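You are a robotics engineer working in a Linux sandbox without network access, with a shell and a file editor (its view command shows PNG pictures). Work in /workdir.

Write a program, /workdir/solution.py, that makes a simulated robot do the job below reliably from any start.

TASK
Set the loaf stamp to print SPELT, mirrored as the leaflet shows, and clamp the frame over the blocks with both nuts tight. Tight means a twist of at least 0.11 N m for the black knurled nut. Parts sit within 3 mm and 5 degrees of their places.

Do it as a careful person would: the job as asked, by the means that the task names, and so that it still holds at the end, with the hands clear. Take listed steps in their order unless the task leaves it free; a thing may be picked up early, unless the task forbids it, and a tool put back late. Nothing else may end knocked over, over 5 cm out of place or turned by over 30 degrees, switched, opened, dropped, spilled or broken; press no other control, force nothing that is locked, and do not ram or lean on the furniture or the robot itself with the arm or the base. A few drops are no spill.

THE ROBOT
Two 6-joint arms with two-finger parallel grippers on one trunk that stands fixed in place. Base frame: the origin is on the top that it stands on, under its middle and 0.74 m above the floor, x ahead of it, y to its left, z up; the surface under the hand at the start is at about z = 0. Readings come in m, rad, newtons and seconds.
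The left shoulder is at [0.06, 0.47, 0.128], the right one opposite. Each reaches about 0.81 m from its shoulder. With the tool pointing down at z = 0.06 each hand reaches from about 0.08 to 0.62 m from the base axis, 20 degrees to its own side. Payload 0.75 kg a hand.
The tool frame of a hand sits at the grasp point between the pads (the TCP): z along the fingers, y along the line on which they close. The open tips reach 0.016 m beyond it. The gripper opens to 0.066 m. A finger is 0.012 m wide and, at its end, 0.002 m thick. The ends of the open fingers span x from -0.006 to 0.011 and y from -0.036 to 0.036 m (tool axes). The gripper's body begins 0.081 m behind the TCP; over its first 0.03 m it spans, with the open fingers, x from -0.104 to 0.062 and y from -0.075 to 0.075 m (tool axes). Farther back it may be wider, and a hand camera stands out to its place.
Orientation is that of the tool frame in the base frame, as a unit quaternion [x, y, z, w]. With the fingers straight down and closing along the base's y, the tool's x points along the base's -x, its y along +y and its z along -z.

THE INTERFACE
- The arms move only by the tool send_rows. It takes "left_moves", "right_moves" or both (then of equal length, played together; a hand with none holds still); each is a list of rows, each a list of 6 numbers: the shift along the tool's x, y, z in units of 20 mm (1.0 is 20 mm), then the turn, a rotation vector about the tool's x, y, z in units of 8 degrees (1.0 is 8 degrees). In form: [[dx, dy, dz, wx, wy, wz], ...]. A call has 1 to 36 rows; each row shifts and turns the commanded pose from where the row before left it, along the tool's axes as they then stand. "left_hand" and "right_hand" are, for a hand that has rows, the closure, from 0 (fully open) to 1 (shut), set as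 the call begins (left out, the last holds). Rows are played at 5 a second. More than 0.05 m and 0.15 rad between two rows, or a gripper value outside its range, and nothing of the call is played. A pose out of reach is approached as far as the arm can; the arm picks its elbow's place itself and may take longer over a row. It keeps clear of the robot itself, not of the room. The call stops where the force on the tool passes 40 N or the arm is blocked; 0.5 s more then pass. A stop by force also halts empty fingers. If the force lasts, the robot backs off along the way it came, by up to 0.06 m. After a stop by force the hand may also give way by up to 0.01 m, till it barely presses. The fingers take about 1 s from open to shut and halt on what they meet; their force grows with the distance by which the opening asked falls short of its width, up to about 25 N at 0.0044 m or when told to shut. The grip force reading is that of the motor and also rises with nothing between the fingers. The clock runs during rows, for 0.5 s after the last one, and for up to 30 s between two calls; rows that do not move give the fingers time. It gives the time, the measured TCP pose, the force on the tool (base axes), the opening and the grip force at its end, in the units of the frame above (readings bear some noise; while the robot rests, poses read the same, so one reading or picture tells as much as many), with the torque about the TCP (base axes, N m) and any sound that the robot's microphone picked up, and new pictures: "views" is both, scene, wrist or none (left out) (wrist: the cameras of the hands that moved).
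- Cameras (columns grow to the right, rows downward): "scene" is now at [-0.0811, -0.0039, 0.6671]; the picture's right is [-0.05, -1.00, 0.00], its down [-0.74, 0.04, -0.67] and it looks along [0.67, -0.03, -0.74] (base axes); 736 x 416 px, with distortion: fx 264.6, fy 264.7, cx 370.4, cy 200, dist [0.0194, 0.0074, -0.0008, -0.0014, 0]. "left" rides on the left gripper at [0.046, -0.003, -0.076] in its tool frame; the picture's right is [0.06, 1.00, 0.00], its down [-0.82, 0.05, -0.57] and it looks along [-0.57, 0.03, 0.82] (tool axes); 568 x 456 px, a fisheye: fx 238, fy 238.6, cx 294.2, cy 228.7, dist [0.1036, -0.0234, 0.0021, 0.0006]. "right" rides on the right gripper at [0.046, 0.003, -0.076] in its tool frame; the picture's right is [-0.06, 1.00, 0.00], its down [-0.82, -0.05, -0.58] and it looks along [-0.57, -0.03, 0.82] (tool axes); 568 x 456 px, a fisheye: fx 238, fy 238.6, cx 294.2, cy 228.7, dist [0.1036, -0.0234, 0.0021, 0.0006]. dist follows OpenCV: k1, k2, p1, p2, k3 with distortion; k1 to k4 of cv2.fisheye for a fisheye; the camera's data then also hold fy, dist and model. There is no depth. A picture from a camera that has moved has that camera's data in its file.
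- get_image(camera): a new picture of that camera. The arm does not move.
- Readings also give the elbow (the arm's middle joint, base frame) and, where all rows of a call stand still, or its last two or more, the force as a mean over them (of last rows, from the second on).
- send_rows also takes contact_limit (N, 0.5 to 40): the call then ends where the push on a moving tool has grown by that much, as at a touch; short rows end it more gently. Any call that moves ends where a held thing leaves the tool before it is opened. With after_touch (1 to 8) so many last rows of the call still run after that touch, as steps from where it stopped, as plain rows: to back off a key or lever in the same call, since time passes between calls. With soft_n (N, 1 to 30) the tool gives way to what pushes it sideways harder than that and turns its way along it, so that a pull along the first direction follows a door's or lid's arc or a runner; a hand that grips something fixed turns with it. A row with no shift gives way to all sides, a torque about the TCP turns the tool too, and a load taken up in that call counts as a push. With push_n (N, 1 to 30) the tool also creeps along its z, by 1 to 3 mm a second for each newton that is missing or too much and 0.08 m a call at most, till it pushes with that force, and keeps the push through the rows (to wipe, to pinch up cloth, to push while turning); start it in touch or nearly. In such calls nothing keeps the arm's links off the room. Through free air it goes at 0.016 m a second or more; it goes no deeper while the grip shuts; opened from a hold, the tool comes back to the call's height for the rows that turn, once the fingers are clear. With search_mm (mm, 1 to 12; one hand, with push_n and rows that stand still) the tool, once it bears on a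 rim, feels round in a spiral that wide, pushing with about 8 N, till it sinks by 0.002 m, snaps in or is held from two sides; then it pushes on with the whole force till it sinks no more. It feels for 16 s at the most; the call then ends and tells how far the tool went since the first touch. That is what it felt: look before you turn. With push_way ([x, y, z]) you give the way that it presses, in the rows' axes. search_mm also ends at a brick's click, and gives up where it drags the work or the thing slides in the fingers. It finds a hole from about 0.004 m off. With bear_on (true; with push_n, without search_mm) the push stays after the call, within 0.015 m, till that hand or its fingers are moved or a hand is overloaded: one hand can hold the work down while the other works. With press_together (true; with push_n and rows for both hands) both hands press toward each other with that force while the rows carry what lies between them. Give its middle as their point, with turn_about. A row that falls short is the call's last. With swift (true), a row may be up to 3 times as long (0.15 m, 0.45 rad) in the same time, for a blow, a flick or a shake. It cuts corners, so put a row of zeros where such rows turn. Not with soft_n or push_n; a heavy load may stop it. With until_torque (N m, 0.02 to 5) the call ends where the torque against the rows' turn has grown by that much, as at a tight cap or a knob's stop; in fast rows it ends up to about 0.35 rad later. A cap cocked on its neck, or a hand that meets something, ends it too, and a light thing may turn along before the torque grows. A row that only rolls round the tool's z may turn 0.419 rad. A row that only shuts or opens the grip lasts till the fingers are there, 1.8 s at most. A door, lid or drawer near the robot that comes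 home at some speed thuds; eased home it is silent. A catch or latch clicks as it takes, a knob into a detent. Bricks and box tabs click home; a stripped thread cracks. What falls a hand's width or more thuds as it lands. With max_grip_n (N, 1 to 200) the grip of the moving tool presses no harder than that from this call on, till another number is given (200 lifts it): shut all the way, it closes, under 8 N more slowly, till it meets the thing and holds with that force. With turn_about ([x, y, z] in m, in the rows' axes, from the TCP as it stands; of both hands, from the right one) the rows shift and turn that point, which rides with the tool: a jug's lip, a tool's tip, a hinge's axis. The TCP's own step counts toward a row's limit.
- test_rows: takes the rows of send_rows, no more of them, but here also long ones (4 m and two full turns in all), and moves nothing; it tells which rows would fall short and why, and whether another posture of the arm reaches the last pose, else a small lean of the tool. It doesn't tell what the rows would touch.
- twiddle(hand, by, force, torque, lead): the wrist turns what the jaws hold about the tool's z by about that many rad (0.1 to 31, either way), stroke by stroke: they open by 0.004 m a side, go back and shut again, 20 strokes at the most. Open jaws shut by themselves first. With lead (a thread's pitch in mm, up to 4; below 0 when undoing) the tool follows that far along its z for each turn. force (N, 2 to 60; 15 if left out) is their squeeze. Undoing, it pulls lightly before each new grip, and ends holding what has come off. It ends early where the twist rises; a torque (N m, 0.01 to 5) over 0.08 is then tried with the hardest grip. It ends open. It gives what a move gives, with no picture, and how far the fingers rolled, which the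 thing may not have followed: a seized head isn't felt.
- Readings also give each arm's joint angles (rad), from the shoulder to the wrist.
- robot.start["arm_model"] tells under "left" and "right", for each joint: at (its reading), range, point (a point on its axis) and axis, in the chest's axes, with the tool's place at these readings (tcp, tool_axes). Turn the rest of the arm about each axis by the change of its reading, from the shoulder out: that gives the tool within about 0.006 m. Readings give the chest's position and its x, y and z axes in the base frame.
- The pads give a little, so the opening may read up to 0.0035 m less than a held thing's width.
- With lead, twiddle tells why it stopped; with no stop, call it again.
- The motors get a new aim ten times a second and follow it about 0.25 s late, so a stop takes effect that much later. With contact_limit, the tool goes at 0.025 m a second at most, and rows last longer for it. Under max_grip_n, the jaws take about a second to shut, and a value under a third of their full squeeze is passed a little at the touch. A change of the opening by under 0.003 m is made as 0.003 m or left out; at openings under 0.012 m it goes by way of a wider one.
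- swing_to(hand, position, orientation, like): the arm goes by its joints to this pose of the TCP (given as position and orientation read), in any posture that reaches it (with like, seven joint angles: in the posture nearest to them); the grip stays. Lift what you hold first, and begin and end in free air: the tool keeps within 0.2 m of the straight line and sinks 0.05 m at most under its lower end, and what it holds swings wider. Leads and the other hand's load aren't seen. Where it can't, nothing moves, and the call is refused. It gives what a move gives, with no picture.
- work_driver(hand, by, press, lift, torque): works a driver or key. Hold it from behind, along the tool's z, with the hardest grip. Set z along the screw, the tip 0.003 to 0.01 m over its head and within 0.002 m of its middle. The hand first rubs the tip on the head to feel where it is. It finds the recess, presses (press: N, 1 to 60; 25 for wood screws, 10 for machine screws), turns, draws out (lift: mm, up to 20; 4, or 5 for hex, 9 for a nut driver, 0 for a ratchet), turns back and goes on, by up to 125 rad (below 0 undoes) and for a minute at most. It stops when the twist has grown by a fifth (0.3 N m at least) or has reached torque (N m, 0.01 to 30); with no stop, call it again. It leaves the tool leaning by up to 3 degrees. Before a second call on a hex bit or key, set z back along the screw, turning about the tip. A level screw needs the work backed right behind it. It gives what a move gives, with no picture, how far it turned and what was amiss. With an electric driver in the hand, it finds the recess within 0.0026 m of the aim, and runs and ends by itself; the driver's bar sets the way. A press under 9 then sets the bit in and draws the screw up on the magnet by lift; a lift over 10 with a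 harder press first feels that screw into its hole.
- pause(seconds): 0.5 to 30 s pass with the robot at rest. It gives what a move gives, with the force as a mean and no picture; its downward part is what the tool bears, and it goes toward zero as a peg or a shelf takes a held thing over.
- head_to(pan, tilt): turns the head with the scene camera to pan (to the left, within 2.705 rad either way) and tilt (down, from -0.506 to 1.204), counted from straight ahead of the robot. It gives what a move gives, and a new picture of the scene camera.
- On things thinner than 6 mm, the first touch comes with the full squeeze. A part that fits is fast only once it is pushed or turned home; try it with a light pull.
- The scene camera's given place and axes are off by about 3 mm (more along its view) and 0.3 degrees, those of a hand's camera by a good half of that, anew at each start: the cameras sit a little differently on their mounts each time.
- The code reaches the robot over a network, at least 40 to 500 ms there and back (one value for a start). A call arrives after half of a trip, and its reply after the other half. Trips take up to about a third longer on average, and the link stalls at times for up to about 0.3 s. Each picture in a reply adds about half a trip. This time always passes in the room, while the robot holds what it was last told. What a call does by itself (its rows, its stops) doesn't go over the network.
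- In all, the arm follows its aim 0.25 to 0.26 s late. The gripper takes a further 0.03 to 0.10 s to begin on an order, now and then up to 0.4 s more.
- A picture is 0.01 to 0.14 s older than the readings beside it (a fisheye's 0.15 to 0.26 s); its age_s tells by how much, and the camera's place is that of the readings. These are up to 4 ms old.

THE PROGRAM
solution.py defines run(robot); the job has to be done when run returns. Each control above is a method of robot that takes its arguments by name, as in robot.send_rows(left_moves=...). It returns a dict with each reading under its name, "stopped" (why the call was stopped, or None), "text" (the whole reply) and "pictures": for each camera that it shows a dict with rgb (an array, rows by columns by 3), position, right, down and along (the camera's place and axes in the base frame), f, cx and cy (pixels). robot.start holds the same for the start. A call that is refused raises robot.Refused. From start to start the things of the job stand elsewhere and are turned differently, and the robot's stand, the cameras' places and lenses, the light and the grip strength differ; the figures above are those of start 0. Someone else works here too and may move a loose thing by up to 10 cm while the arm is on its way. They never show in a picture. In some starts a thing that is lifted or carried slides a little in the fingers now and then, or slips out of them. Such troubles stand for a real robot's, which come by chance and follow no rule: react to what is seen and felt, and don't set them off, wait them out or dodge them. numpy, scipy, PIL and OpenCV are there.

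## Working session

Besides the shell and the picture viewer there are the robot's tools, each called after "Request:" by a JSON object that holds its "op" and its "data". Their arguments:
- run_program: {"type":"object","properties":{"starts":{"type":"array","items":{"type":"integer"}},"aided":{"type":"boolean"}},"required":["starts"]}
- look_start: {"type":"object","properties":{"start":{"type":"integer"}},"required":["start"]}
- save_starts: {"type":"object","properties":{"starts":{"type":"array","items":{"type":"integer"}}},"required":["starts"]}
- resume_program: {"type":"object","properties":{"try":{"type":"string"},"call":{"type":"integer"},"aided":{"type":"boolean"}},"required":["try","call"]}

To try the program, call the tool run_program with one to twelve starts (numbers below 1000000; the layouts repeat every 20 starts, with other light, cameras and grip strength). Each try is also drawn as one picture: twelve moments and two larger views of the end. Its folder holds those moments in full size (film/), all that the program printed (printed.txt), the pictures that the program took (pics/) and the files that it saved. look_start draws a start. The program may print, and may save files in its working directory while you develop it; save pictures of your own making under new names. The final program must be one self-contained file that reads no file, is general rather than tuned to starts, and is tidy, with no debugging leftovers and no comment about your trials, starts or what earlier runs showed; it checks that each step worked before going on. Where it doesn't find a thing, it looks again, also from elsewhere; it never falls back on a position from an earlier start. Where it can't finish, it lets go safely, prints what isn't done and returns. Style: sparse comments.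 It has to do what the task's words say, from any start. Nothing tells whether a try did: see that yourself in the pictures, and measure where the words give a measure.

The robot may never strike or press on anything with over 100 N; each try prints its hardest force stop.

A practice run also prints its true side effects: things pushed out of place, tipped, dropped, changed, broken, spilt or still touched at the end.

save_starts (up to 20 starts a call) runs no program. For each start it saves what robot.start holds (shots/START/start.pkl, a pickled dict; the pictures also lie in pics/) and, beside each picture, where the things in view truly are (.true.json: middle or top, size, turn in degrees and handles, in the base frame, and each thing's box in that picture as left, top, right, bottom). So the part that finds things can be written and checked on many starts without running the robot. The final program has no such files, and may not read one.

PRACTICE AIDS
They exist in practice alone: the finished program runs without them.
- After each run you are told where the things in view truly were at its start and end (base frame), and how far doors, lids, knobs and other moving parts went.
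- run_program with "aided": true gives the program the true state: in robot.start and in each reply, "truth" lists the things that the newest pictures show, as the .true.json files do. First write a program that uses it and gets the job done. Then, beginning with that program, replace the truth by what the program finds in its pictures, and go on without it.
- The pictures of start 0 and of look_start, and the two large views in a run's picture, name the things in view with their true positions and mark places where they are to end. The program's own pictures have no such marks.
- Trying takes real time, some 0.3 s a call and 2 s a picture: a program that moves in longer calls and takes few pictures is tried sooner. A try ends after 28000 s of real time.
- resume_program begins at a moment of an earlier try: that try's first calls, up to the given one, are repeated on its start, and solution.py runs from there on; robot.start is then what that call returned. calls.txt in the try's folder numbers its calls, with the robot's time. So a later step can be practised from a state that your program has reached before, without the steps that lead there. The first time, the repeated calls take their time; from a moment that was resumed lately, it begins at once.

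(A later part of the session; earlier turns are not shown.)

```bash
cd /workdir && ls && wc -l src/*.py good_v4.py
```

```text
__pycache__
att.py
bias.py
bk.py
bk2.py
build.sh
cal.pkl
cal3.py
calstat.py
caltest.py
ch2.py
ch3.py
chroma.py
core.py
dev.py
dev_solution.py
devmode.sh
droptest.py
e1.py
ed.py
ex.py
exall.sh
exz.py
faulty.py
faulty2.py
final.sh
fing.py
fr.py
gains.py
geo.py
gl.py
good_v1.py
good_v2.py
good_v3.py
good_v4.py
harness.py
hid.pkl
hov.py
lf.py
lint.py
mont.py
mv.py
nb.py
nb2.py
nuthov.py
nutpics.py
nuttest.py
nutvis.py
ov.py
pics
pl.py
plot.py
replay
res.sh
rr.py
runs
sc.py
settlestat.py
shots
show.sh
slips.py
solution.py
sp.py
src
src_v1
src_v2a
src_v2b
src_v2c
src_v2d
src_v2e
src_v3
st.py
start0
t1.py
t2.py
t3.py
t4.py
t5.py
t6.py
v1.py
vis0.py
   109 src/a_geometry.py
   222 src/b_parts.py
   138 src/c_vision.py
   141 src/d_spot.py
   165 src/d_stray.py
   228 src/e_arm.py
   747 src/f_job.py
  1718 good_v4.py
  3468 total
```

```bash
cd /workdir && cat src/f_job.py
```

```text
# ---------------------------------------------------------------- the job

TRAVEL_HEIGHT = 122 * MM
LEAST_LIFT = 110 * MM
STROKE = 70 * DEG
THREAD_START = 5.5 * MM
NUT_OPENING = 32 * MM
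SNUG = 0.14  # N m at which the quick strokes end
TIGHT = 0.21  # N m over the wrist's friction, with a margin for the coarse reading

# Heights over a part's place: of the highest rim on which it may catch, at which it comes to rest,
# and below which it counts as in.
RIMS = {'block': (POCKET_DEPTH, 0, 2 * MM), 'frame': (BLOCK_TOP + 2 * MM - POCKET_DEPTH, 0, 2 * MM),
        'nut': (STUD_TOP - FRAME_TOP, THREAD_START, 8 * MM)}
# How a held part may lie otherwise than it was gripped, and the reaches of the fit that measures it.
HELD_FITS = {'block': (np.multiply(spread(3, 3, 3, 1), [1, 0.25, 1, 0.33, 1, 1]), (8, 5, 3, 2, 2)),
             'frame': (np.multiply(spread(3, 3, 3, 1), [0.1, 0.25, 1, 0.33, 1, 1]), (8, 5, 3, 2, 2)),
             'nut': (spread(0.7, 3, 1, 0.01), (8, 5, 4, 4))}
NUDGES = np.array([(0, 0), (0, 0), (1.2, 0), (-1.2, 0), (0, 1), (0, -1), (2.2, 0), (-2.2, 0), (0, 0)]) * MM


class Grip:
    """One way to hold a thing: a spot in it (mm), the tool's turn and lean (degrees), and how far the tips pass it."""

    def __init__(self, width, spot, turn, lean, past=0.0, cost=0.0):
        self.width, self.spot, self.turn, self.lean, self.cost = width * MM, np.multiply(spot, MM), turn, lean, cost
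        self.opening = min(self.width + 10 * MM, FULL_OPENING)
        self.points = hand_points(self.opening)
        aim = spin(EZ, turn * DEG) @ spin(EY, -lean * DEG) @ DOWN
        self.tool = shift(*self.spot) @ aim @ shift(*EZ * past * MM - TIP)


GRIPS = {
    'block': [Grip(24 if turn % 180 else 30, (0, 0, 23), turn, lean, past, cost=0.2 * (7 - past))
              for turn in (0, 180, 90, 270) for lean in (0, 10, 20, -15, 30, -30, 45, -45, 55, -55) for past in (7, 1)]
             + [Grip(width, (0, 0, height), turn + half, lean * sign, 3) for half in (0, 180) for sign in (-1, 1)
                for width, height, turn, leans in ((24, 20, 90, (70, 90, 110)), (24, 14, 90, (135, 145, 155)),
                                                   (30, 24, 0, (70, 90)), (38, 7, 0, (110, 135))) for lean in leans],
    'frame': [Grip(width, (along, across, 0.3 + 5 * np.sin(abs(lean) * DEG)), turn, lean,
                   cost=np.hypot(along, across) / 8)
              for width, across in ((54, 0), (11, 21.4), (11, -21.4)) for along in (0, -12, 12, -30, 30)
              for turn in (0, 180) for lean in (0, 10, 15, 20, 25, 30, 35, -15, -30)]
             + [Grip(35.4, (along, 0, 2), turn, lean, cost=16)
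                for along in (-115.3, 115.3) for turn in (90, 270) for lean in (0, 15, -15, 30, -30)],
    'nut': [Grip(26, (0, 0, 1.5 + 5 * np.sin(abs(lean) * DEG)), turn, lean, past=3 * (abs(lean) > 30))
            for turn in range(0, 360, 30) for lean in (0, 15, -15, 30, -30, 45, -45, 55, -55)]
           + [Grip(26, (0, 0, 8), turn, lean, past=2)
              for turn in (0, 180) for lean in (125, -125, 135, -135, 145, -145)],
}

# How a part may lie on its way to standing upright: on an end or on a side.
LYING = {kind: [resting(kind, spin(axis, side * angle * DEG)) for axis, angle in turns for side in (1, -1)]
         for kind, turns in (('block', [(EX, 100), (EY, 90)]), ('nut', [(EY, 90)]), ('frame', []))}
RELAY_COST = 2.8


def sits(thing, place):
    """Whether the part lies at this place. The blocks fix a frame along the row, and its stud a nut."""
    d = inv(place) @ thing.pose
    if not -3 * MM < d[2, 3] < RIMS[thing.kind][2] + MM:
        return False
    if thing.kind == 'nut':
        return norm(d[:2, 3]) < 8 * MM and tilt_of(d) < 20 * DEG
    off, tilt = (abs(d[1, 3]), 1.5) if thing.kind == 'frame' else (norm(d[:2, 3]), 7)
    return off < 2.5 * MM and tilt_of(d) < tilt * DEG and abs(yaw_of(d)) < 5 * DEG


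class Job:
    def __init__(self, robot):
        self.robot = robot
        self.arms = [Arm(robot, 'left'), Arm(robot, 'right')]
        self.board = self.leaflet = self.stock = None
        self.loose, self.parked, self.tight = [], set(), set()
        self.last_seen, self.prepared = {}, False
        self.asides = itertools.cycle((0, 10, -10, 20, -20))  # so that no second look is the same as the first

    # ---- what stands where

    def things(self, but=None):
        fitted = [part.at(self.stock.pose @ part.pose) for part in self.stock.parts.values()] if self.stock else []
        return [t for t in [self.board, self.leaflet, self.stock] + self.loose + fitted if t and t is not but]

    def occluders(self, thing):
        return [t for t in self.things() if t.kind not in ('board', 'leaflet')
                and (t.kind != thing.kind or t.kind in ('block', 'nut') and gap(t.pose, thing.pose) > 15 * MM)]

    def room(self, tool, points, but=None):
        """How much room the hand keeps from everything, beyond what it should."""
        world = apply(tool, points[:, :3])
        near = [t for t in self.things(but) if t.kind not in ('block', 'nut') or gap(t.pose, tool) < 0.2]
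        return (np.min([world[:, 2]] + [t.distance(world) for t in near], 0) - points[:, 3]).min()

    # ---- getting about

    def travel(self, arm, goal, picture=False):
        """Takes the hand up, across and down to the goal, with the other arm out of the way."""
        for other in self.arms:
            if other is not arm and not other.held:
                self.park(other)
        self.parked.discard(arm)
        return self.cross(arm, goal, picture)

    def cross(self, arm, goal, picture=False):
        tops = [apply(t.pose, hull_points(t.kind))[:, 2].max() + 0.045 for t in self.loose]
        height = max([0.16 if self.last_seen and not arm.held else TRAVEL_HEIGHT] + tops)
        here, way = arm.tool(), []
        if gap(here, goal) > 0.012 or norm(rotvec(inv(here) @ goal)) > 0.2:
            for end in (here, goal):
                lifts = [shift(z=z) @ end for z in np.arange(height - end[2, 3], 0.008, -0.008)]
                way += [m for m in lifts if arm.joints_for(m) is not None][:1]
        return arm.move(*way, goal, picture=picture, opening=None if arm.held else FULL_OPENING)

    def park(self, arm):
        if arm not in self.parked:
            self.cross(arm, shift(0.25, 0.38 * arm.side, 0.19) @ DOWN)
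            self.parked.add(arm)

    def stand_clear(self):
        for arm in self.arms:
            self.park(arm)

    def look(self, arm, point, distance, yaw=0.0, lean=0.0):
        """A picture of the point from the hand's camera, leaning as far as is needed; None if out of reach."""
        away = unit((point - arm.points[1]) * [1, 1, 0])
        for more in np.arange(0, 45, 5) * DEG:
            tool = (shift(*point) @ spin(np.cross(away, EZ), more) @ spin(EZ, yaw) @ spin(EY, -lean) @ DOWN
                    @ shift(-0.035, 0, -distance))
            if arm.reaches(tool) and self.room(tool, hand_points(FULL_OPENING)) > 5 * MM and tool[2, 3] > 0.1:
                return self.travel(arm, tool, picture=True)
        return None

    def arm_at(self, point):
        return self.arms[int(point[1] < 0)]

    # ---- finding things

    def scene(self, tilt=0.95, pan=0.0):
        self.stand_clear()
        picture = self.robot.head_to(pan=pan, tilt=tilt)['pictures']['scene']
        return View(picture, camera_pose(picture))

    def scenes(self):
        return (self.scene(tilt, pan) for pan, tilt in ((0, 0.95), (0.25, 0.85), (-0.25, 0.85)))

    def find_furniture(self):
        for view in self.scenes():
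            board, contrast = spot_outline(view, 'board', (0.38, 0, BOARD_TOP), (0.15, 0.3),
                                           np.arange(-116, -63, 2) * DEG)
            if contrast > 0.2:
                self.board = fit(board, [view], spread(10, 0.01, 0.01, 2), (3, 2, 2))[0]
                middle = apply(self.board.pose, [0, 0.2, -BOARD_TOP])
                leaflet, contrast = spot_outline(view, 'leaflet', middle, (0.05, 0.45),
                                                 yaw_of(self.board.pose) + np.arange(-20, 21, 2) * DEG)
                if contrast > 0.12:
                    self.leaflet = leaflet.at(leaflet.pose @ spin(EX, -28 * DEG))
                if self.find_stock(view):
                    return
        raise Trouble('the board and the stock are not in sight')

    def find_stock(self, view):
        stock, contrast = spot_outline(view, 'stock', apply(self.board.pose, EZ * STOCK_HEIGHT), (0.16, 0.3),
                                       np.arange(-180, 0, 3) * DEG)
        stock = fit(stock, [view], spread(10, 0.01, 0.01, 3), (4, 4, 2))[0]
        if self.stock and self.stock.parts:
            mark = stock.pose[:3, 0] @ self.stock.pose[:3, 0]
        else:
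            mark = triangle_contrast(view, stock)
        if contrast < 0.1 or abs(mark) < 0.25:
            return False
        place = stock.pose @ spin(EZ, np.pi * (mark < 0))
        if not self.stock or sum(gap(place @ at, self.stock.pose @ at) for at in (shift(), shift(STUD_X))) > 0.015:
            self.stock = (self.stock or stock).at(place)
        return True

    def see_stock(self, view, others=(), wobble=0.0, least=0.5):
        """Fits the stock in a hand's picture whose direction may be off by wobble; None if it isn't there."""
        def best(starts, *looseness):
            return max((fit(self.stock.at(start), [view], *looseness, others) for start in starts), key=lambda f: f[1])

        others, start = self.occluders(self.stock) + list(others), self.stock.pose
        starts = [start]
        if wobble:
            turns = (pose(turn=(a, b, 0)) for a, b in itertools.product((0, -wobble, wobble), repeat=2))
            rough = best((view.camera @ turn @ inv(view.camera) @ start for turn in turns),
                         spread(20, 10, 5, 6), (16, 12, 8, 5, 3, 2, 2))[0]
            starts = [rough.pose @ shift(k * PITCH) for k in (0, -1, 1)]  # one pocket looks like the next
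        stock, share, count = best(starts, spread(4, 2, 0.7, 2), (6, 4, 3, 2, 2))
        dbg('stock', self, view, stock, share, count)  #dbg
        return stock if share > least and count > 40 else None

    def follow_stock(self, view, others=()):
        """Brings the stock's pose up to date from a hand's picture; gives it as seen."""
        stock = self.see_stock(view, others) or self.see_stock(view, others, 4 * DEG)
        if not stock or tilt_of(stock.pose) > 3 * DEG:
            raise Trouble('the stock is not where it was')
        self.stock.pose = levelled(stock.pose, self.stock.pose[2, 3])
        return stock.pose

    def calibrate(self, arm):
        """Learns the arm's errors from pictures of the stock taken in different postures."""
        row = self.stock.pose[:3, 0] * np.sign(self.stock.pose[1, 0]) * arm.side
        inward = np.arctan2(-row[1], -row[0]) + next(self.asides) * DEG / 2
        across = inward + arm.side * np.pi / 2
        for out, distance, yaw, lean in ((0.08, 0.12, across, 0), (0.08, 0.1, across, 30), (0.11, 0.11, inward, 30),
                                         (0.04, 0.07, inward, 0), (0.06, 0.08, across + arm.side * 1.3, 0),
                                         (0.12, 0.08, across, -10), (0.09, 0.09, (inward + across) / 2, 15)):
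            if len(arm.sightings) == 5:
                return
            view = self.look(arm, self.stock.pose[:3, 3] + row * out, distance, yaw, lean * DEG)
            stocks = (self.see_stock(view, wobble=wobble * DEG, least=0.78) for wobble in (2, 4.5, 7) if view)
            stock = next(filter(None, stocks), None)
            if stock:
                arm.learn(view, stock.pose, self.stock.pose)
        if len(arm.sightings) < 3:
            raise Trouble('the %s hand cannot make out the stock' % arm.hand)

    def remember(self, thing, score):
        thing.score = score
        rivals = [t for t in self.loose if t.kind == thing.kind
                  and (t.kind == 'frame' or norm(t.middle() - thing.middle()) < 18 * MM)]
        if all(t.score < score for t in rivals):
            self.loose = [t for t in self.loose if t not in rivals] + [thing]

    def forget(self, thing, lost=True):
        self.loose = [t for t in self.loose if t is not thing]
        if lost:
            self.last_seen[thing.kind, thing.glyph] = thing.middle()

    def notice(self, view):
        """Takes note of the blocks and nuts that stand upright on the board."""
        for score, thing in spot_blocks(view, BOARD_TOP) + spot_nuts(view, BOARD_TOP):
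            clear = all(t.distance(thing.middle()) > 9 * MM for t in self.things() if t.kind in ('stock', 'frame'))
            if clear and within(apply(inv(self.board.pose), thing.middle()), 0.42, 0.17):
                self.remember(thing, score)

    def look_down(self, point):
        ahead = yaw_of(self.board.pose) + np.pi / 2
        view = self.look(self.arm_at(point), np.r_[point[:2], 0.042], 0.115, ahead, 10 * DEG)
        if view:
            self.notice(view)
        return view

    def examine(self, kind, point):
        """Looks at a spot from several sides for a part that may lie any way up."""
        over_stock = within(apply(inv(self.stock.pose), point), 0.16, 0.065)
        point = np.r_[point[:2], 0.065 if over_stock else 0.03]
        arms = sorted(self.arms, key=lambda arm: arm is not self.arm_at(point))
        aside, distance = next(self.asides), 0.13 if kind == 'frame' else 0.09
        sights = np.array([(85, 40), (0, 45), (0, -10), (-85, 40), (-50, 20), (50, 20), (0, 15)]) + [aside, 0]
        views = (self.look(arm, point, distance, np.arctan2(*(point - arm.points[1])[1::-1]) + turn, lean)
                 for arm in arms for turn, lean in sights * DEG)
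        views = list(itertools.islice(filter(None, views), 4))
        thing = len(views) > 1 and spot_stray(views, kind, point, self.board, self.things(self.board))
        dbg('examined', self, kind, point, views, thing)  #dbg
        if thing:
            self.remember(thing, 1.0)

    def search(self, kind, start, enough):
        """Looks for parts of this kind at the start, if there is one, then all over the board and around it."""
        rounds = [apply(self.board.pose, grid(along, ahead, 0.03).reshape(-1, 3)) for along, ahead in (
            ((-0.28, -0.09, 0.09, 0.28), (-0.08, 0.04, 0.16)), ((-0.4, -0.2, 0, 0.2, 0.4), (-0.19, -0.03, 0.09, 0.22)))]
        tried = []
        for points in rounds if start is None else [[start]] + rounds:
            views = []
            for point in sorted(points, key=lambda p: p[1] if start is None else norm(p - start)):
                views.append(self.look_down(point))
                if enough():
                    return
            spots = [spot for view in filter(None, views)
                     for spot in stray_spots(view, kind, self.board, self.things(self.board))]
            dbg('spots', [(round(float(s), 2), (p * 1e3).round()) for s, p in spots])  #dbg
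            for _, spot in sorted(spots, key=lambda s: -s[0])[:5] + [(0, start)] * (len(points) == 1):
< truncated lines 275-462 >
... raise Trouble('the %s could not be brought within reach' % kind)

    def see_held(self, arm, view):
        """Measures how the thing lies in the fingers; a block may have slid far or swung between them."""
        held, tips = arm.held.at(view.tool @ arm.held.pose), view.tool @ shift(*TIP)
        blocks = [t for t in self.things() if t.kind == 'block']
        if held.kind != 'frame':
            view = View(view.picture, view.camera, view.tool)
        guesses = [((0, 4, 8), (0,))] + [((0, 6, 12, 16), (0, -10, 10, -20, 20))] * (held.kind == 'block')
        for slides, swings in guesses:
            starts = (shift(z=-slide * MM) @ tips @ spin(EY, swing * DEG) @ inv(tips) @ held.pose
                      for slide in slides for swing in swings)
            seen, share, _ = max((fit(held.at(start), [view], *HELD_FITS[held.kind], blocks) for start in starts),
                                 key=lambda f: f[1])
            dbg('held', self, view, held, seen, share)  #dbg
            if likeness(view, seen) > 0.6 if held.kind == 'block' else share > 0.35:
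                arm.held = seen.at(inv(view.tool) @ seen.pose)
                return seen
        raise Trouble('the %s in the hand is not made out' % held.kind)

    def aim(self, arm, view, goal):
        """Measures the held thing and the stock in one picture; gives the tool's pose that joins them."""
        self.check_hold(arm)
        return self.follow_stock(view, [self.see_held(arm, view)]) @ goal @ inv(arm.held.pose)

    def see_frame_end(self, arm, view):
        """The hand that holds the frame can't see how far along the row it is, so the other one looks."""
        other = self.arms[arm is self.arms[0]]
        frame = arm.held.at(view.tool @ arm.held.pose)
        stock = self.follow_stock(view, [frame])
        for side in filter(None, self.overviews(0.22 * other.side * np.sign(stock[1, 0]), other)):
            seen = self.see_stock(side, [frame], 1.5 * DEG)
            if seen:
                start = frame.at(seen.pose @ inv(stock) @ frame.pose)
                found = fit(start, [side], [5 * MM] + spread(0.5, 0.5, 0.2, 0.2)[1:], (10, 7, 4, 2, 2))[0]
                dbg('side', self, side, start, found, seen)  #dbg
                if shows_end(side, found):
                    arm.held.pose = arm.held.pose @ shift((inv(start.pose) @ found.pose)[0, 3])
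                    return

    def lower(self, arm, goal):
        """Brings the held part over its place and down; where it catches, it is lifted and aimed afresh."""
        rim, rest, inside = RIMS[arm.held.kind]
        for nudge in NUDGES:
            tool = self.stock.pose @ goal @ inv(arm.held.pose)
            tool = self.aim(arm, self.travel(arm, shift(z=0.044) @ tool, picture=True), goal)
            arm.settle(shift(z=0.04) @ tool, 2 * MM, 6 * MM)
            view = arm.move(shift(z=rim + 4 * MM) @ tool, speed=0.01, picture=True)
            if arm.held.kind == 'frame':
                self.see_frame_end(arm, view)
            if arm.held.kind != 'nut':
                tool = self.aim(arm, view, goal)
            aimed = shift(*self.stock.pose[:2, :2] @ nudge) @ tool
            arm.settle(shift(z=rim + 3 * MM) @ aimed, 0.6 * MM)
            dbg('hover', self, arm, tool)  #dbg
            for height in sorted({max(rim - 14 * MM, rest - 2.5 * MM), rest - 2.5 * MM}, reverse=True):
                arm.move(shift(z=height) @ aimed, speed=0.004, free=False)
                dbg('hover', self, arm, tool)  #dbg
                if arm.held.kind == 'nut':
                    self.feel_for_stud(arm, aimed, height)
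                if arm.miss(tool)[2] > (height + 4 * MM if height > rest else inside):
                    break
            else:
                return
            arm.move(shift(z=rim + 5 * MM) @ aimed, speed=0.006, free=False)
        raise Trouble('the %s does not go into its place' % arm.held.kind)

    def feel_for_stud(self, arm, tool, height):
        """Dabs a nut that bears on the stud's top round in a spiral till it sinks."""
        for k, radius in enumerate(np.linspace(1, 2.6, 12) * MM):
            if arm.miss(tool)[2] < THREAD_START + 1.5 * MM:
                return
            arm.move(shift(*apply(spin(EZ, 2.4 * k), [radius, 0, height])) @ tool, speed=0.004, free=False)
            dbg('dab', self, arm, tool)  #dbg

    def confirm(self, names, views):
        """Makes sure that these parts sit at their places, and gives the height of the last over its own.

        A part that no view shows there counts as lost.
        """
        for view in filter(None, views):
            stock = self.see_stock(view)
            for name in list(names) if stock else ():
                part = self.stock.parts[name]
                seen = self.see(part.at(stock.pose @ part.pose), view)
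                dbg('seated', self, name, seen, stock.pose @ part.pose)  #dbg
                if seen and sits(seen, stock.pose @ part.pose):
                    names.remove(name)
                    if not names:
                        return (inv(stock.pose @ part.pose) @ seen.pose)[2, 3]
        for part in map(self.stock.parts.pop, names):
            self.forget(part.at(self.stock.pose @ part.pose))
        raise Trouble('the %s does not sit right' % part.kind)

    def overviews(self, along=0.0, arm=None):
        """Pictures of the row from its near side and from above."""
        point = apply(self.stock.pose, EX * along)
        across = np.arctan2(*self.stock.pose[1::-1, 1] * np.sign(self.stock.pose[0, 1]))
        return (self.look(arm or self.arm_at(point), point, 0.1, across, lean * DEG) for lean in (30, 0))

    def release(self, arm, name, goal):
        self.stock.parts[name] = arm.held.at(goal)
        view = self.let_go(arm, arm.grip.opening, picture=True)
        self.confirm([name], itertools.chain([view], self.overviews(goal[0, 3])))

    # ---- the steps

    def prepare(self):
        if not self.stock:
            self.find_furniture()
        for arm in self.arms:
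            self.calibrate(arm)
            for point in apply(self.board.pose, grid([-0.28 * arm.side], (-0.07, 0.04, 0.15), 0.03)[:, 0]):
                self.look_down(point)
        beyond = self.stock.pose[:3, 3] + self.board.pose[:3, 1] * 0.12
        self.search('frame', beyond, lambda: any(t.kind == 'frame' for t in self.loose))
        self.prepared = True
        dbg('survey', self)  #dbg

    def set_block(self, k, glyph):
        goals = [shift(k * PITCH, 0, -POCKET_DEPTH) @ spin(EZ, turn) for turn in (0, np.pi)[:1 + (glyph == 'S')]]
        count = sum(g == glyph and pocket not in self.stock.parts for pocket, g in SETTING)
        arm, goal = self.fetch(k, 'block', glyph, count, goals,
                               lambda _, grip, __: grip.turn % 180 == 0 and 0 <= grip.lean <= 30)
        if arm:
            self.lower(arm, goal)
            self.release(arm, k, goal)

    def set_frame(self):
        if ('frame', None) not in self.last_seen:
            self.confirm([k for k, _ in SETTING], self.overviews())
        arm, goal = self.fetch('frame', 'frame', None, 1, [shift(), spin(EZ, np.pi)], lambda *_: True)
        if arm:
            self.lower(arm, goal)
            self.release(arm, 'frame', goal)

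    def suits_stud(self, arm, tool):
        """Upright, the fingers across the row and clear of the blocks, the wrist free to turn."""
        along = tool[:3, 0] @ self.stock.pose[:3, 0]
        q = arm.joints_for(tool) if abs(along) > 0.99 and tool[2, 2] < -0.99 else None
        return q is not None and abs(q[5]) < arm.limits[5, 1] - STROKE

    def set_nut(self, end):
        name, seat = ('nut', end), shift(end * STUD_X, 0, FRAME_TOP)
        if name not in self.stock.parts:
            arm, goal = self.fetch(name, 'nut', None, 2 - len(self.tight),
                                   [seat @ spin(EZ, turn * DEG) for turn in range(0, 360, 30)],
                                   lambda arm, _, tool: self.suits_stud(arm, tool))
            if arm:
                self.lower(arm, goal)
                arm.roll(STROKE / 2, 0.12)
                self.stock.parts[name], arm.held = arm.held.at(goal), None
                arm.roll(-STROKE / 2, 0.3, wait=3, opening=NUT_OPENING)
        arm, tool, height = self.straddle(end)
        if not self.tighten(arm, tool):
            if height < THREAD_START / 2:  # it spins on the frame without catching, so it is upside down
                flipped = self.stock.pose @ seat @ shift(z=NUT_TOP) @ spin(EY, np.pi)
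                self.remember(self.stock.parts.pop(name).at(flipped), 1.0)
            raise Trouble('the nut does not get tight')
        if self.confirm([name], self.overviews(end * STUD_X)) > 2 * MM:
            raise Trouble('the nut is not down on the frame')
        self.tight.add(end)

    def straddle(self, end):
        """Brings open fingers down on both sides of the nut on this stud; also gives its height over the frame."""
        def tool_at(stock, turn):
            return stock @ shift(end * STUD_X, 0, FRAME_TOP + 5 * MM) @ spin(EZ, turn) @ DOWN @ shift(z=-TIP[2])

        ways = [(arm, turn) for arm in self.arms for turn in (0, np.pi)
                if self.suits_stud(arm, tool_at(self.stock.pose, turn))
                and arm.reaches(shift(z=0.04) @ tool_at(self.stock.pose, turn))]
        if not ways:
            raise Trouble('the nut cannot be reached')
        arm, turn = min(ways, key=lambda way: way[0] in self.parked)
        view = self.travel(arm, shift(z=0.04) @ tool_at(self.stock.pose, turn), picture=True)
        stock = self.follow_stock(view)
        height = self.confirm([('nut', end)], itertools.chain([view], self.overviews(end * STUD_X)))
        tool = tool_at(stock, turn)
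        if gap(arm.tool(), tool) > 0.012:
            self.travel(arm, shift(z=0.04) @ tool)
        self.reach_down(arm, tool, NUT_OPENING + 4 * MM, 0.8 * MM)
        return arm, tool, height

    def tighten(self, arm, tool):
        """Runs the nut down in short strokes that keep the fingers off the blocks, then draws it tight."""
        frictions, snug = [0.05], False
        for _ in range(55):
            if snug or norm(arm.miss(tool) * [1, 1, 0.6]) > 2 * MM:
                arm.fingers(NUT_OPENING)
                arm.settle(tool @ spin(EZ, yaw_of(inv(tool) @ arm.tool())), 1.2 * MM, 2.5 * MM)
            arm.roll(-STROKE / 2 - yaw_of(inv(tool) @ arm.tool()), 0.4, wait=3, opening=NUT_OPENING)
            if snug and self.draw_tight(arm, np.median(frictions)):
                self.let_go(arm, NUT_OPENING)
                return True
            snug = not snug and not arm.roll(STROKE, 0.14, wait=4, opening=0, until_torque=SNUG)
            dbg('stroke', self, arm, tool)  #dbg
            if abs(arm.width - 2 * NUT_RADIUS) > 3 * MM:
                raise Trouble('the fingers missed the nut')
            if not snug:
                frictions.append(arm.torque())
        return False

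    def draw_tight(self, arm, friction):
        """One slow stroke, which ends as soon as two readings at rest show the twist."""
        arm.fingers(0)
        twists = [0.0]
        for _ in range(24):
            if not arm.roll(STROKE / 24, 0.1, rest=2):
                break
            twists.append(arm.torque() - friction)
            if np.mean(twists[-2:]) > TIGHT or twists[-1] > TIGHT + 0.1:
                dbg('twists', friction, np.round(np.array(twists) * 100))  #dbg
                return True
        dbg('twists', friction, np.round(np.array(twists) * 100))  #dbg
        return False

    # ---- the whole

    def recover(self, failures):
        """Frees the hands; after several failures the stock is looked for anew."""
        for arm in self.arms:
            try:
                self.check_hold(arm)
                if arm.held:
                    self.set_aside(arm)
            except Trouble as trouble:
                print(trouble)
            if arm.held:
                self.forget(arm.held.at(arm.tool() @ arm.held.pose))
            if arm.held or failures and arm.tool()[2, 3] < 0.1:
                self.let_go(arm, min(max(arm.width + 4 * MM, 32 * MM), FULL_OPENING))
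        if failures > 1 and self.stock:
            self.find_stock(self.scene())

    def set_aside(self, arm):
        """Puts the held thing back on the board. A nut over its stud goes down there: its thread may have caught."""
        def suits(place):
            return (self.effort(arm, arm.grip, place, thing) is not None
                    and self.room(place @ arm.grip.tool, arm.grip.points) > -MM)

        thing = arm.held.at(arm.tool() @ arm.held.pose)
        local = apply(inv(self.stock.pose), thing.pose[:3, 3])
        if thing.kind == 'nut' and norm(np.abs(local[:2]) - [STUD_X, 0]) < 10 * MM:
            self.put_down(arm, shift(z=FRAME_TOP + THREAD_START + 2 * MM - local[2]) @ thing.pose)
        elif self.stock.distance(thing.pose[:3, 3]) > MM:
            turns = [spin(EZ, yaw_of(thing.pose) + turn * DEG) for turn in (0, 30, -30, 90, -90)]
            places = (place for turn in turns for place in self.free_places(thing, turn, thing.pose[:2, 3]))
            self.put_down(arm, next(filter(suits, places), arm.taken_at))

    def steps_left(self):
        parts = self.stock.parts if self.stock else {}
        steps = [('finding the parts', self.prepared, self.prepare)]
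        steps += [('%s in pocket %d' % (glyph, k + 4), k in parts, functools.partial(self.set_block, k, glyph))
                  for k, glyph in SETTING]
        steps += [('the frame', 'frame' in parts, self.set_frame)]
        steps += [('the %s nut' % which, end in self.tight, functools.partial(self.set_nut, end))
                  for which, end in (('first', 1), ('second', -1))]
        return [(name, step) for name, done, step in steps if not done]

    def attempt(self, step, failures):
        """Tries a step and gives what it adds to the count of failures."""
        try:
            self.recover(failures)
            step()
            return 0
        except (Trouble, self.robot.Refused) as trouble:
            print(trouble)
            return 4 if isinstance(trouble, Blocked) else 1

    def work(self):
        failures = collections.Counter()
        while self.steps_left() and max(failures.values(), default=0) < 10:
            name, step = self.steps_left()[0]
            before = failures[name]  #dbg
            failures[name] += self.attempt(step, failures[name])
            if failures[name] == before:  #dbg
                dbg('checkpoint', self, str(len(self.steps_left())))  #dbg
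        for _ in range(2):
            if not self.attempt(self.stand_clear, bool(self.steps_left())):
                break
        left = [name for name, _ in self.steps_left()]
        print('Not done: ' + ', '.join(left) if left else 'The stamp is set and clamped.')


def run(robot):
    Job(robot).work()
```

```bash
cd /workdir && sed -n 270,470p src/f_job.py
```

```text
                    return
            spots = [spot for view in filter(None, views)
                     for spot in stray_spots(view, kind, self.board, self.things(self.board))]
            dbg('spots', [(round(float(s), 2), (p * 1e3).round()) for s, p in spots])  #dbg
            for _, spot in sorted(spots, key=lambda s: -s[0])[:5] + [(0, start)] * (len(points) == 1):
                if all(norm((spot - other)[:2]) > 0.03 for other in tried):
                    tried.append(spot)
                    self.examine(kind, spot)
                    if enough():
                        return

    def find(self, kind, glyph, count, near):
        """The handiest of the so many loose parts of this kind, or a fallen block that may be one of them."""
        def known(glyph):
            return [t for t in self.loose if t.kind == kind and t.glyph == glyph]

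        def enough():
            return len(known(glyph)) >= count or glyph and known(None)

        if not enough():
            self.search(kind, self.last_seen.get((kind, glyph)), enough)
        choice = known(glyph) if len(known(glyph)) >= count else known(None) or known(glyph)
        if not choice:
            raise Trouble('the %s is not in sight' % (glyph + ' block' if glyph else kind))
        self.last_seen.pop((kind, glyph), None)
        return min(choice, key=lambda t: norm(t.middle() - near) - (t.score > 0.85))

    # ---- taking and putting

    def effort(self, arm, grip, place, thing):
        """What it costs to hold the thing at this place with this grip; None if it can't be done."""
        tool = place @ grip.tool
        if tool[2, 2] > -0.45 or abs(tool[2, 1]) > 0.72:
            return None
        if not (arm.reaches(tool) and arm.reaches(shift(z=max(LEAST_LIFT - tool[2, 3], 0.02)) @ tool)):
            return None
        room = self.room(tool, grip.points, thing)
        return None if room < -4 * MM else max(0, -room) / MM * 2.5 + tilt_of(DOWN @ tool) / (20 * DEG) + grip.cost / 2

    def holds(self, thing, place, ways):
        """Those of the ways, each an arm and a grip, in which the thing can be held at this place, with their costs."""
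        costs = {way: self.effort(*way, place, thing) for way in ways}
        return {way: cost for way, cost in costs.items() if cost is not None}

    def free_places(self, thing, turn, near):
        """Places on the board with room for the thing when it is turned so, the nearest first."""
        cells = apply(self.board.pose, grid(np.arange(-0.36, 0.37, 0.02), np.arange(-0.135, 0.14, 0.02)).reshape(-1, 3))
        points = apply(turn, hull_points(thing.kind)[::3]) + cells[:, None]
        room = np.min([t.distance(points) for t in self.things(thing) if t is not self.board], (0, 2))
        cells = cells[(room > 25 * MM) & within(apply(inv(self.board.pose), points), 0.405, 0.16).all(1)]
        return [shift(*cell) @ turn for cell in cells[np.argsort(norm(cells[:, :2] - near))]]

    def stopovers(self, thing, rests):
        turns = [spin(EZ, yaw_of(self.board.pose) + a * DEG) @ rest for rest in rests for a in range(0, 360, 45)]
        return [place for turn in turns for y in (0, 0.18, -0.18)
                for place in self.free_places(thing, turn, (0.26, y))[:1]]

    def plan(self, thing, goals, fits):
        """The arm, grip and place of the next move, and whether that place is a goal; None if there is no way."""
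        def cheapest(takes, puts):
            moves = [(takes[way] + cost + self.preference(thing, way[1], place), *way, place)
                     for place, holds in puts for way, cost in holds.items() if way in takes]
            return min(moves, key=lambda move: move[0], default=(np.inf,))

        def relay(takes):
            return cheapest(takes, [(place, {way: cost + rest + RELAY_COST
                                             for way, cost in self.holds(thing, place, takes).items()})
                                    for place, rest in onward if rest < np.inf])

        ways = list(itertools.product(self.arms, GRIPS[thing.kind]))
        takes = self.holds(thing, thing.pose, ways)
        puts = [(goal, self.holds(thing, goal, [w for w in ways if fits(*w, goal @ w[1].tool)])) for goal in goals]
        last = {way: cost for _, holds in puts for way, cost in holds.items()}
        if not takes or not last:
            return None
        direct = cheapest(takes, puts if thing.glyph or thing.kind != 'block' else [])
        if direct[0] < min(takes.values()) + min(last.values()) + RELAY_COST:
            return *direct[1:], True
        onward = [(place, cheapest(self.holds(thing, place, last), puts)[0])
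                  for place in self.stopovers(thing, [shift()])]
        best = min(direct, relay(takes), key=lambda move: move[0])
        if best[0] < np.inf:
            return *best[1:], best is direct
        firsts = [cheapest(takes, [(place, self.holds(thing, place, takes))])
                  for place in self.stopovers(thing, LYING[thing.kind])]
        for first in sorted(firsts, key=lambda move: move[0]):
            if first[0] < np.inf and relay(self.holds(thing, first[3], ways))[0] < 30:
                return *first[1:], False
        return None

    def preference(self, thing, grip, place):
        """A little is added for turning on the way, and where the camera would look away from the stock."""
        tool = place @ grip.tool
        return (0.1 * abs(yaw_of(inv(thing.pose) @ place))
                + 0.3 * (tool[:2, 0] @ (self.stock.pose[:2, 3] - tool[:2, 3]) > 0))

    def see(self, thing, view):
        """Fits a thing where it is believed to lie; None if it isn't there."""
        others = self.occluders(thing)
        if thing.kind == 'block':
            seen, share, _ = fit(thing, [view], spread(6, 3, 3, 8) if thing.glyph else spread(2, 2, 2, 2),
                                 (7, 4, 3, 2, 2), others)
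            good = likeness(view, seen) > 0.75 if thing.glyph else share > 0.45
        elif thing.kind == 'nut':
            if tilt_of(thing.pose) > 5 * DEG:
                free = spread(2, 2, 1, 0.01)
            elif self.stock.distance(thing.middle()) < 2 * MM:
                free = spread(0.4, 5, 0.01, 0.01)
            else:
                free = spread(8, 0.1, 0.01, 0.01)
            seen, share, _ = fit(thing, [view], free, (10, 6, 4, 4), others)
            good = share > 0.5 and is_black(view, seen)
        else:
            seen, share, _ = fit(thing, [view], spread(3, 1.5, 0.5, 2), (9, 6, 4, 2, 2), others)
            good = share > 0.6
        dbg('see', self, view, seen, share, good)  #dbg
        return seen if good else None

    def take(self, arm, thing, grip):
        """Looks at the thing from close above and grips it."""
        view = self.travel(arm, shift(z=0.055) @ thing.pose @ grip.tool, picture=True)
        seen = self.see(thing, view)
        self.forget(thing)
        if not seen or gap(seen.pose, thing.pose) > 0.01 or thing.kind == 'frame' and not shows_end(view, seen):
            self.notice(view)
            raise Trouble('the %s is not where it was' % thing.kind)
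        thing.pose = levelled(seen.pose) if tilt_of(seen.pose) < 2 * DEG else seen.pose
        self.reach_down(arm, thing.pose @ grip.tool, grip.opening)
        arm.fingers(0)
        dbg('grip', self, arm, thing, thing.pose @ grip.tool)  #dbg
        if not -4 * MM < arm.width - grip.width < 2 * MM:
            self.let_go(arm, grip.opening)
            raise Trouble('the fingers missed the %s' % thing.kind)
        del self.last_seen[thing.kind, thing.glyph]
        arm.held, arm.grip, arm.taken_at = thing.at(inv(arm.tool()) @ thing.pose), grip, thing.pose
        arm.held.pose[1, 3] -= apply(arm.held.pose, grip.spot)[1]

    def reach_down(self, arm, tool, opening, within=1.2 * MM):
        """Brings the open fingers to the pose along their own direction."""
        above = tool @ shift(z=-0.024)
        arm.move(above, opening=opening)
        arm.settle(above, 2 * MM, 4 * MM)
        arm.move(tool, speed=0.012, free=False)
        if arm.miss(tool)[2] > 7 * MM:
            raise Trouble('something is under the fingers')
        arm.settle(tool, within, 1.2 * MM)

    def let_go(self, arm, opening, picture=False):
        arm.fingers(opening)
        arm.held = None
        return arm.move(shift(z=0.04) @ arm.tool(), speed=0.015, picture=picture)

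    def check_hold(self, arm):
        if arm.held and arm.width < arm.grip.width - 8 * MM:
            thing, arm.held = arm.held, None
            self.forget(thing.at(arm.tool() @ thing.pose))
            raise Trouble('the %s slipped from the fingers' % thing.kind)

    def put_down(self, arm, place):
        thing, tool = arm.held, place @ inv(arm.held.pose)
        self.travel(arm, shift(z=0.012) @ tool)
        self.check_hold(arm)
        arm.move(shift(z=-1.5 * MM) @ tool, speed=0.006, free=False)
        may_roll = thing.kind == 'nut' and tilt_of(place) > 45 * DEG
        self.let_go(arm, arm.grip.opening + 16 * MM * may_roll)
        if thing.glyph or thing.kind != 'block':
            self.remember(thing.at(place), 0.9)

    def fetch(self, name, kind, glyph, count, goals, fits):
        """Gets the part into a hand that can put it at one of the goals; gives the arm and the goal.

        A part that is found sitting at a goal stays there, and no arm is given.
        """
        for _ in range(6):
            places = [self.stock.pose @ goal for goal in goals]
            thing = self.find(kind, glyph, count, places[0][:3, 3])
            for goal, place in zip(goals, places):
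                if thing.glyph == glyph and sits(thing, place):
                    self.forget(thing, lost=False)
                    self.stock.parts[name] = thing.at(goal)
                    return None, goal
            move = self.plan(thing, places, fits)
            if not move:
                self.forget(thing)
                break
            arm, grip, place, final = move
            dbg('plan', self, thing, arm, grip, place, final)  #dbg
            self.take(arm, thing, grip)
            if final:
                return arm, inv(self.stock.pose) @ place
            self.put_down(arm, place)
            self.last_seen[kind, glyph] = place[:3, 3]
        raise Trouble('the %s could not be brought within reach' % kind)

    def see_held(self, arm, view):
        """Measures how the thing lies in the fingers; a block may have slid far or swung between them."""
        held, tips = arm.held.at(view.tool @ arm.held.pose), view.tool @ shift(*TIP)
        blocks = [t for t in self.things() if t.kind == 'block']
        if held.kind != 'frame':
            view = View(view.picture, view.camera, view.tool)
        guesses = [((0, 4, 8), (0,))] + [((0, 6, 12, 16), (0, -10, 10, -20, 20))] * (held.kind == 'block')
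```

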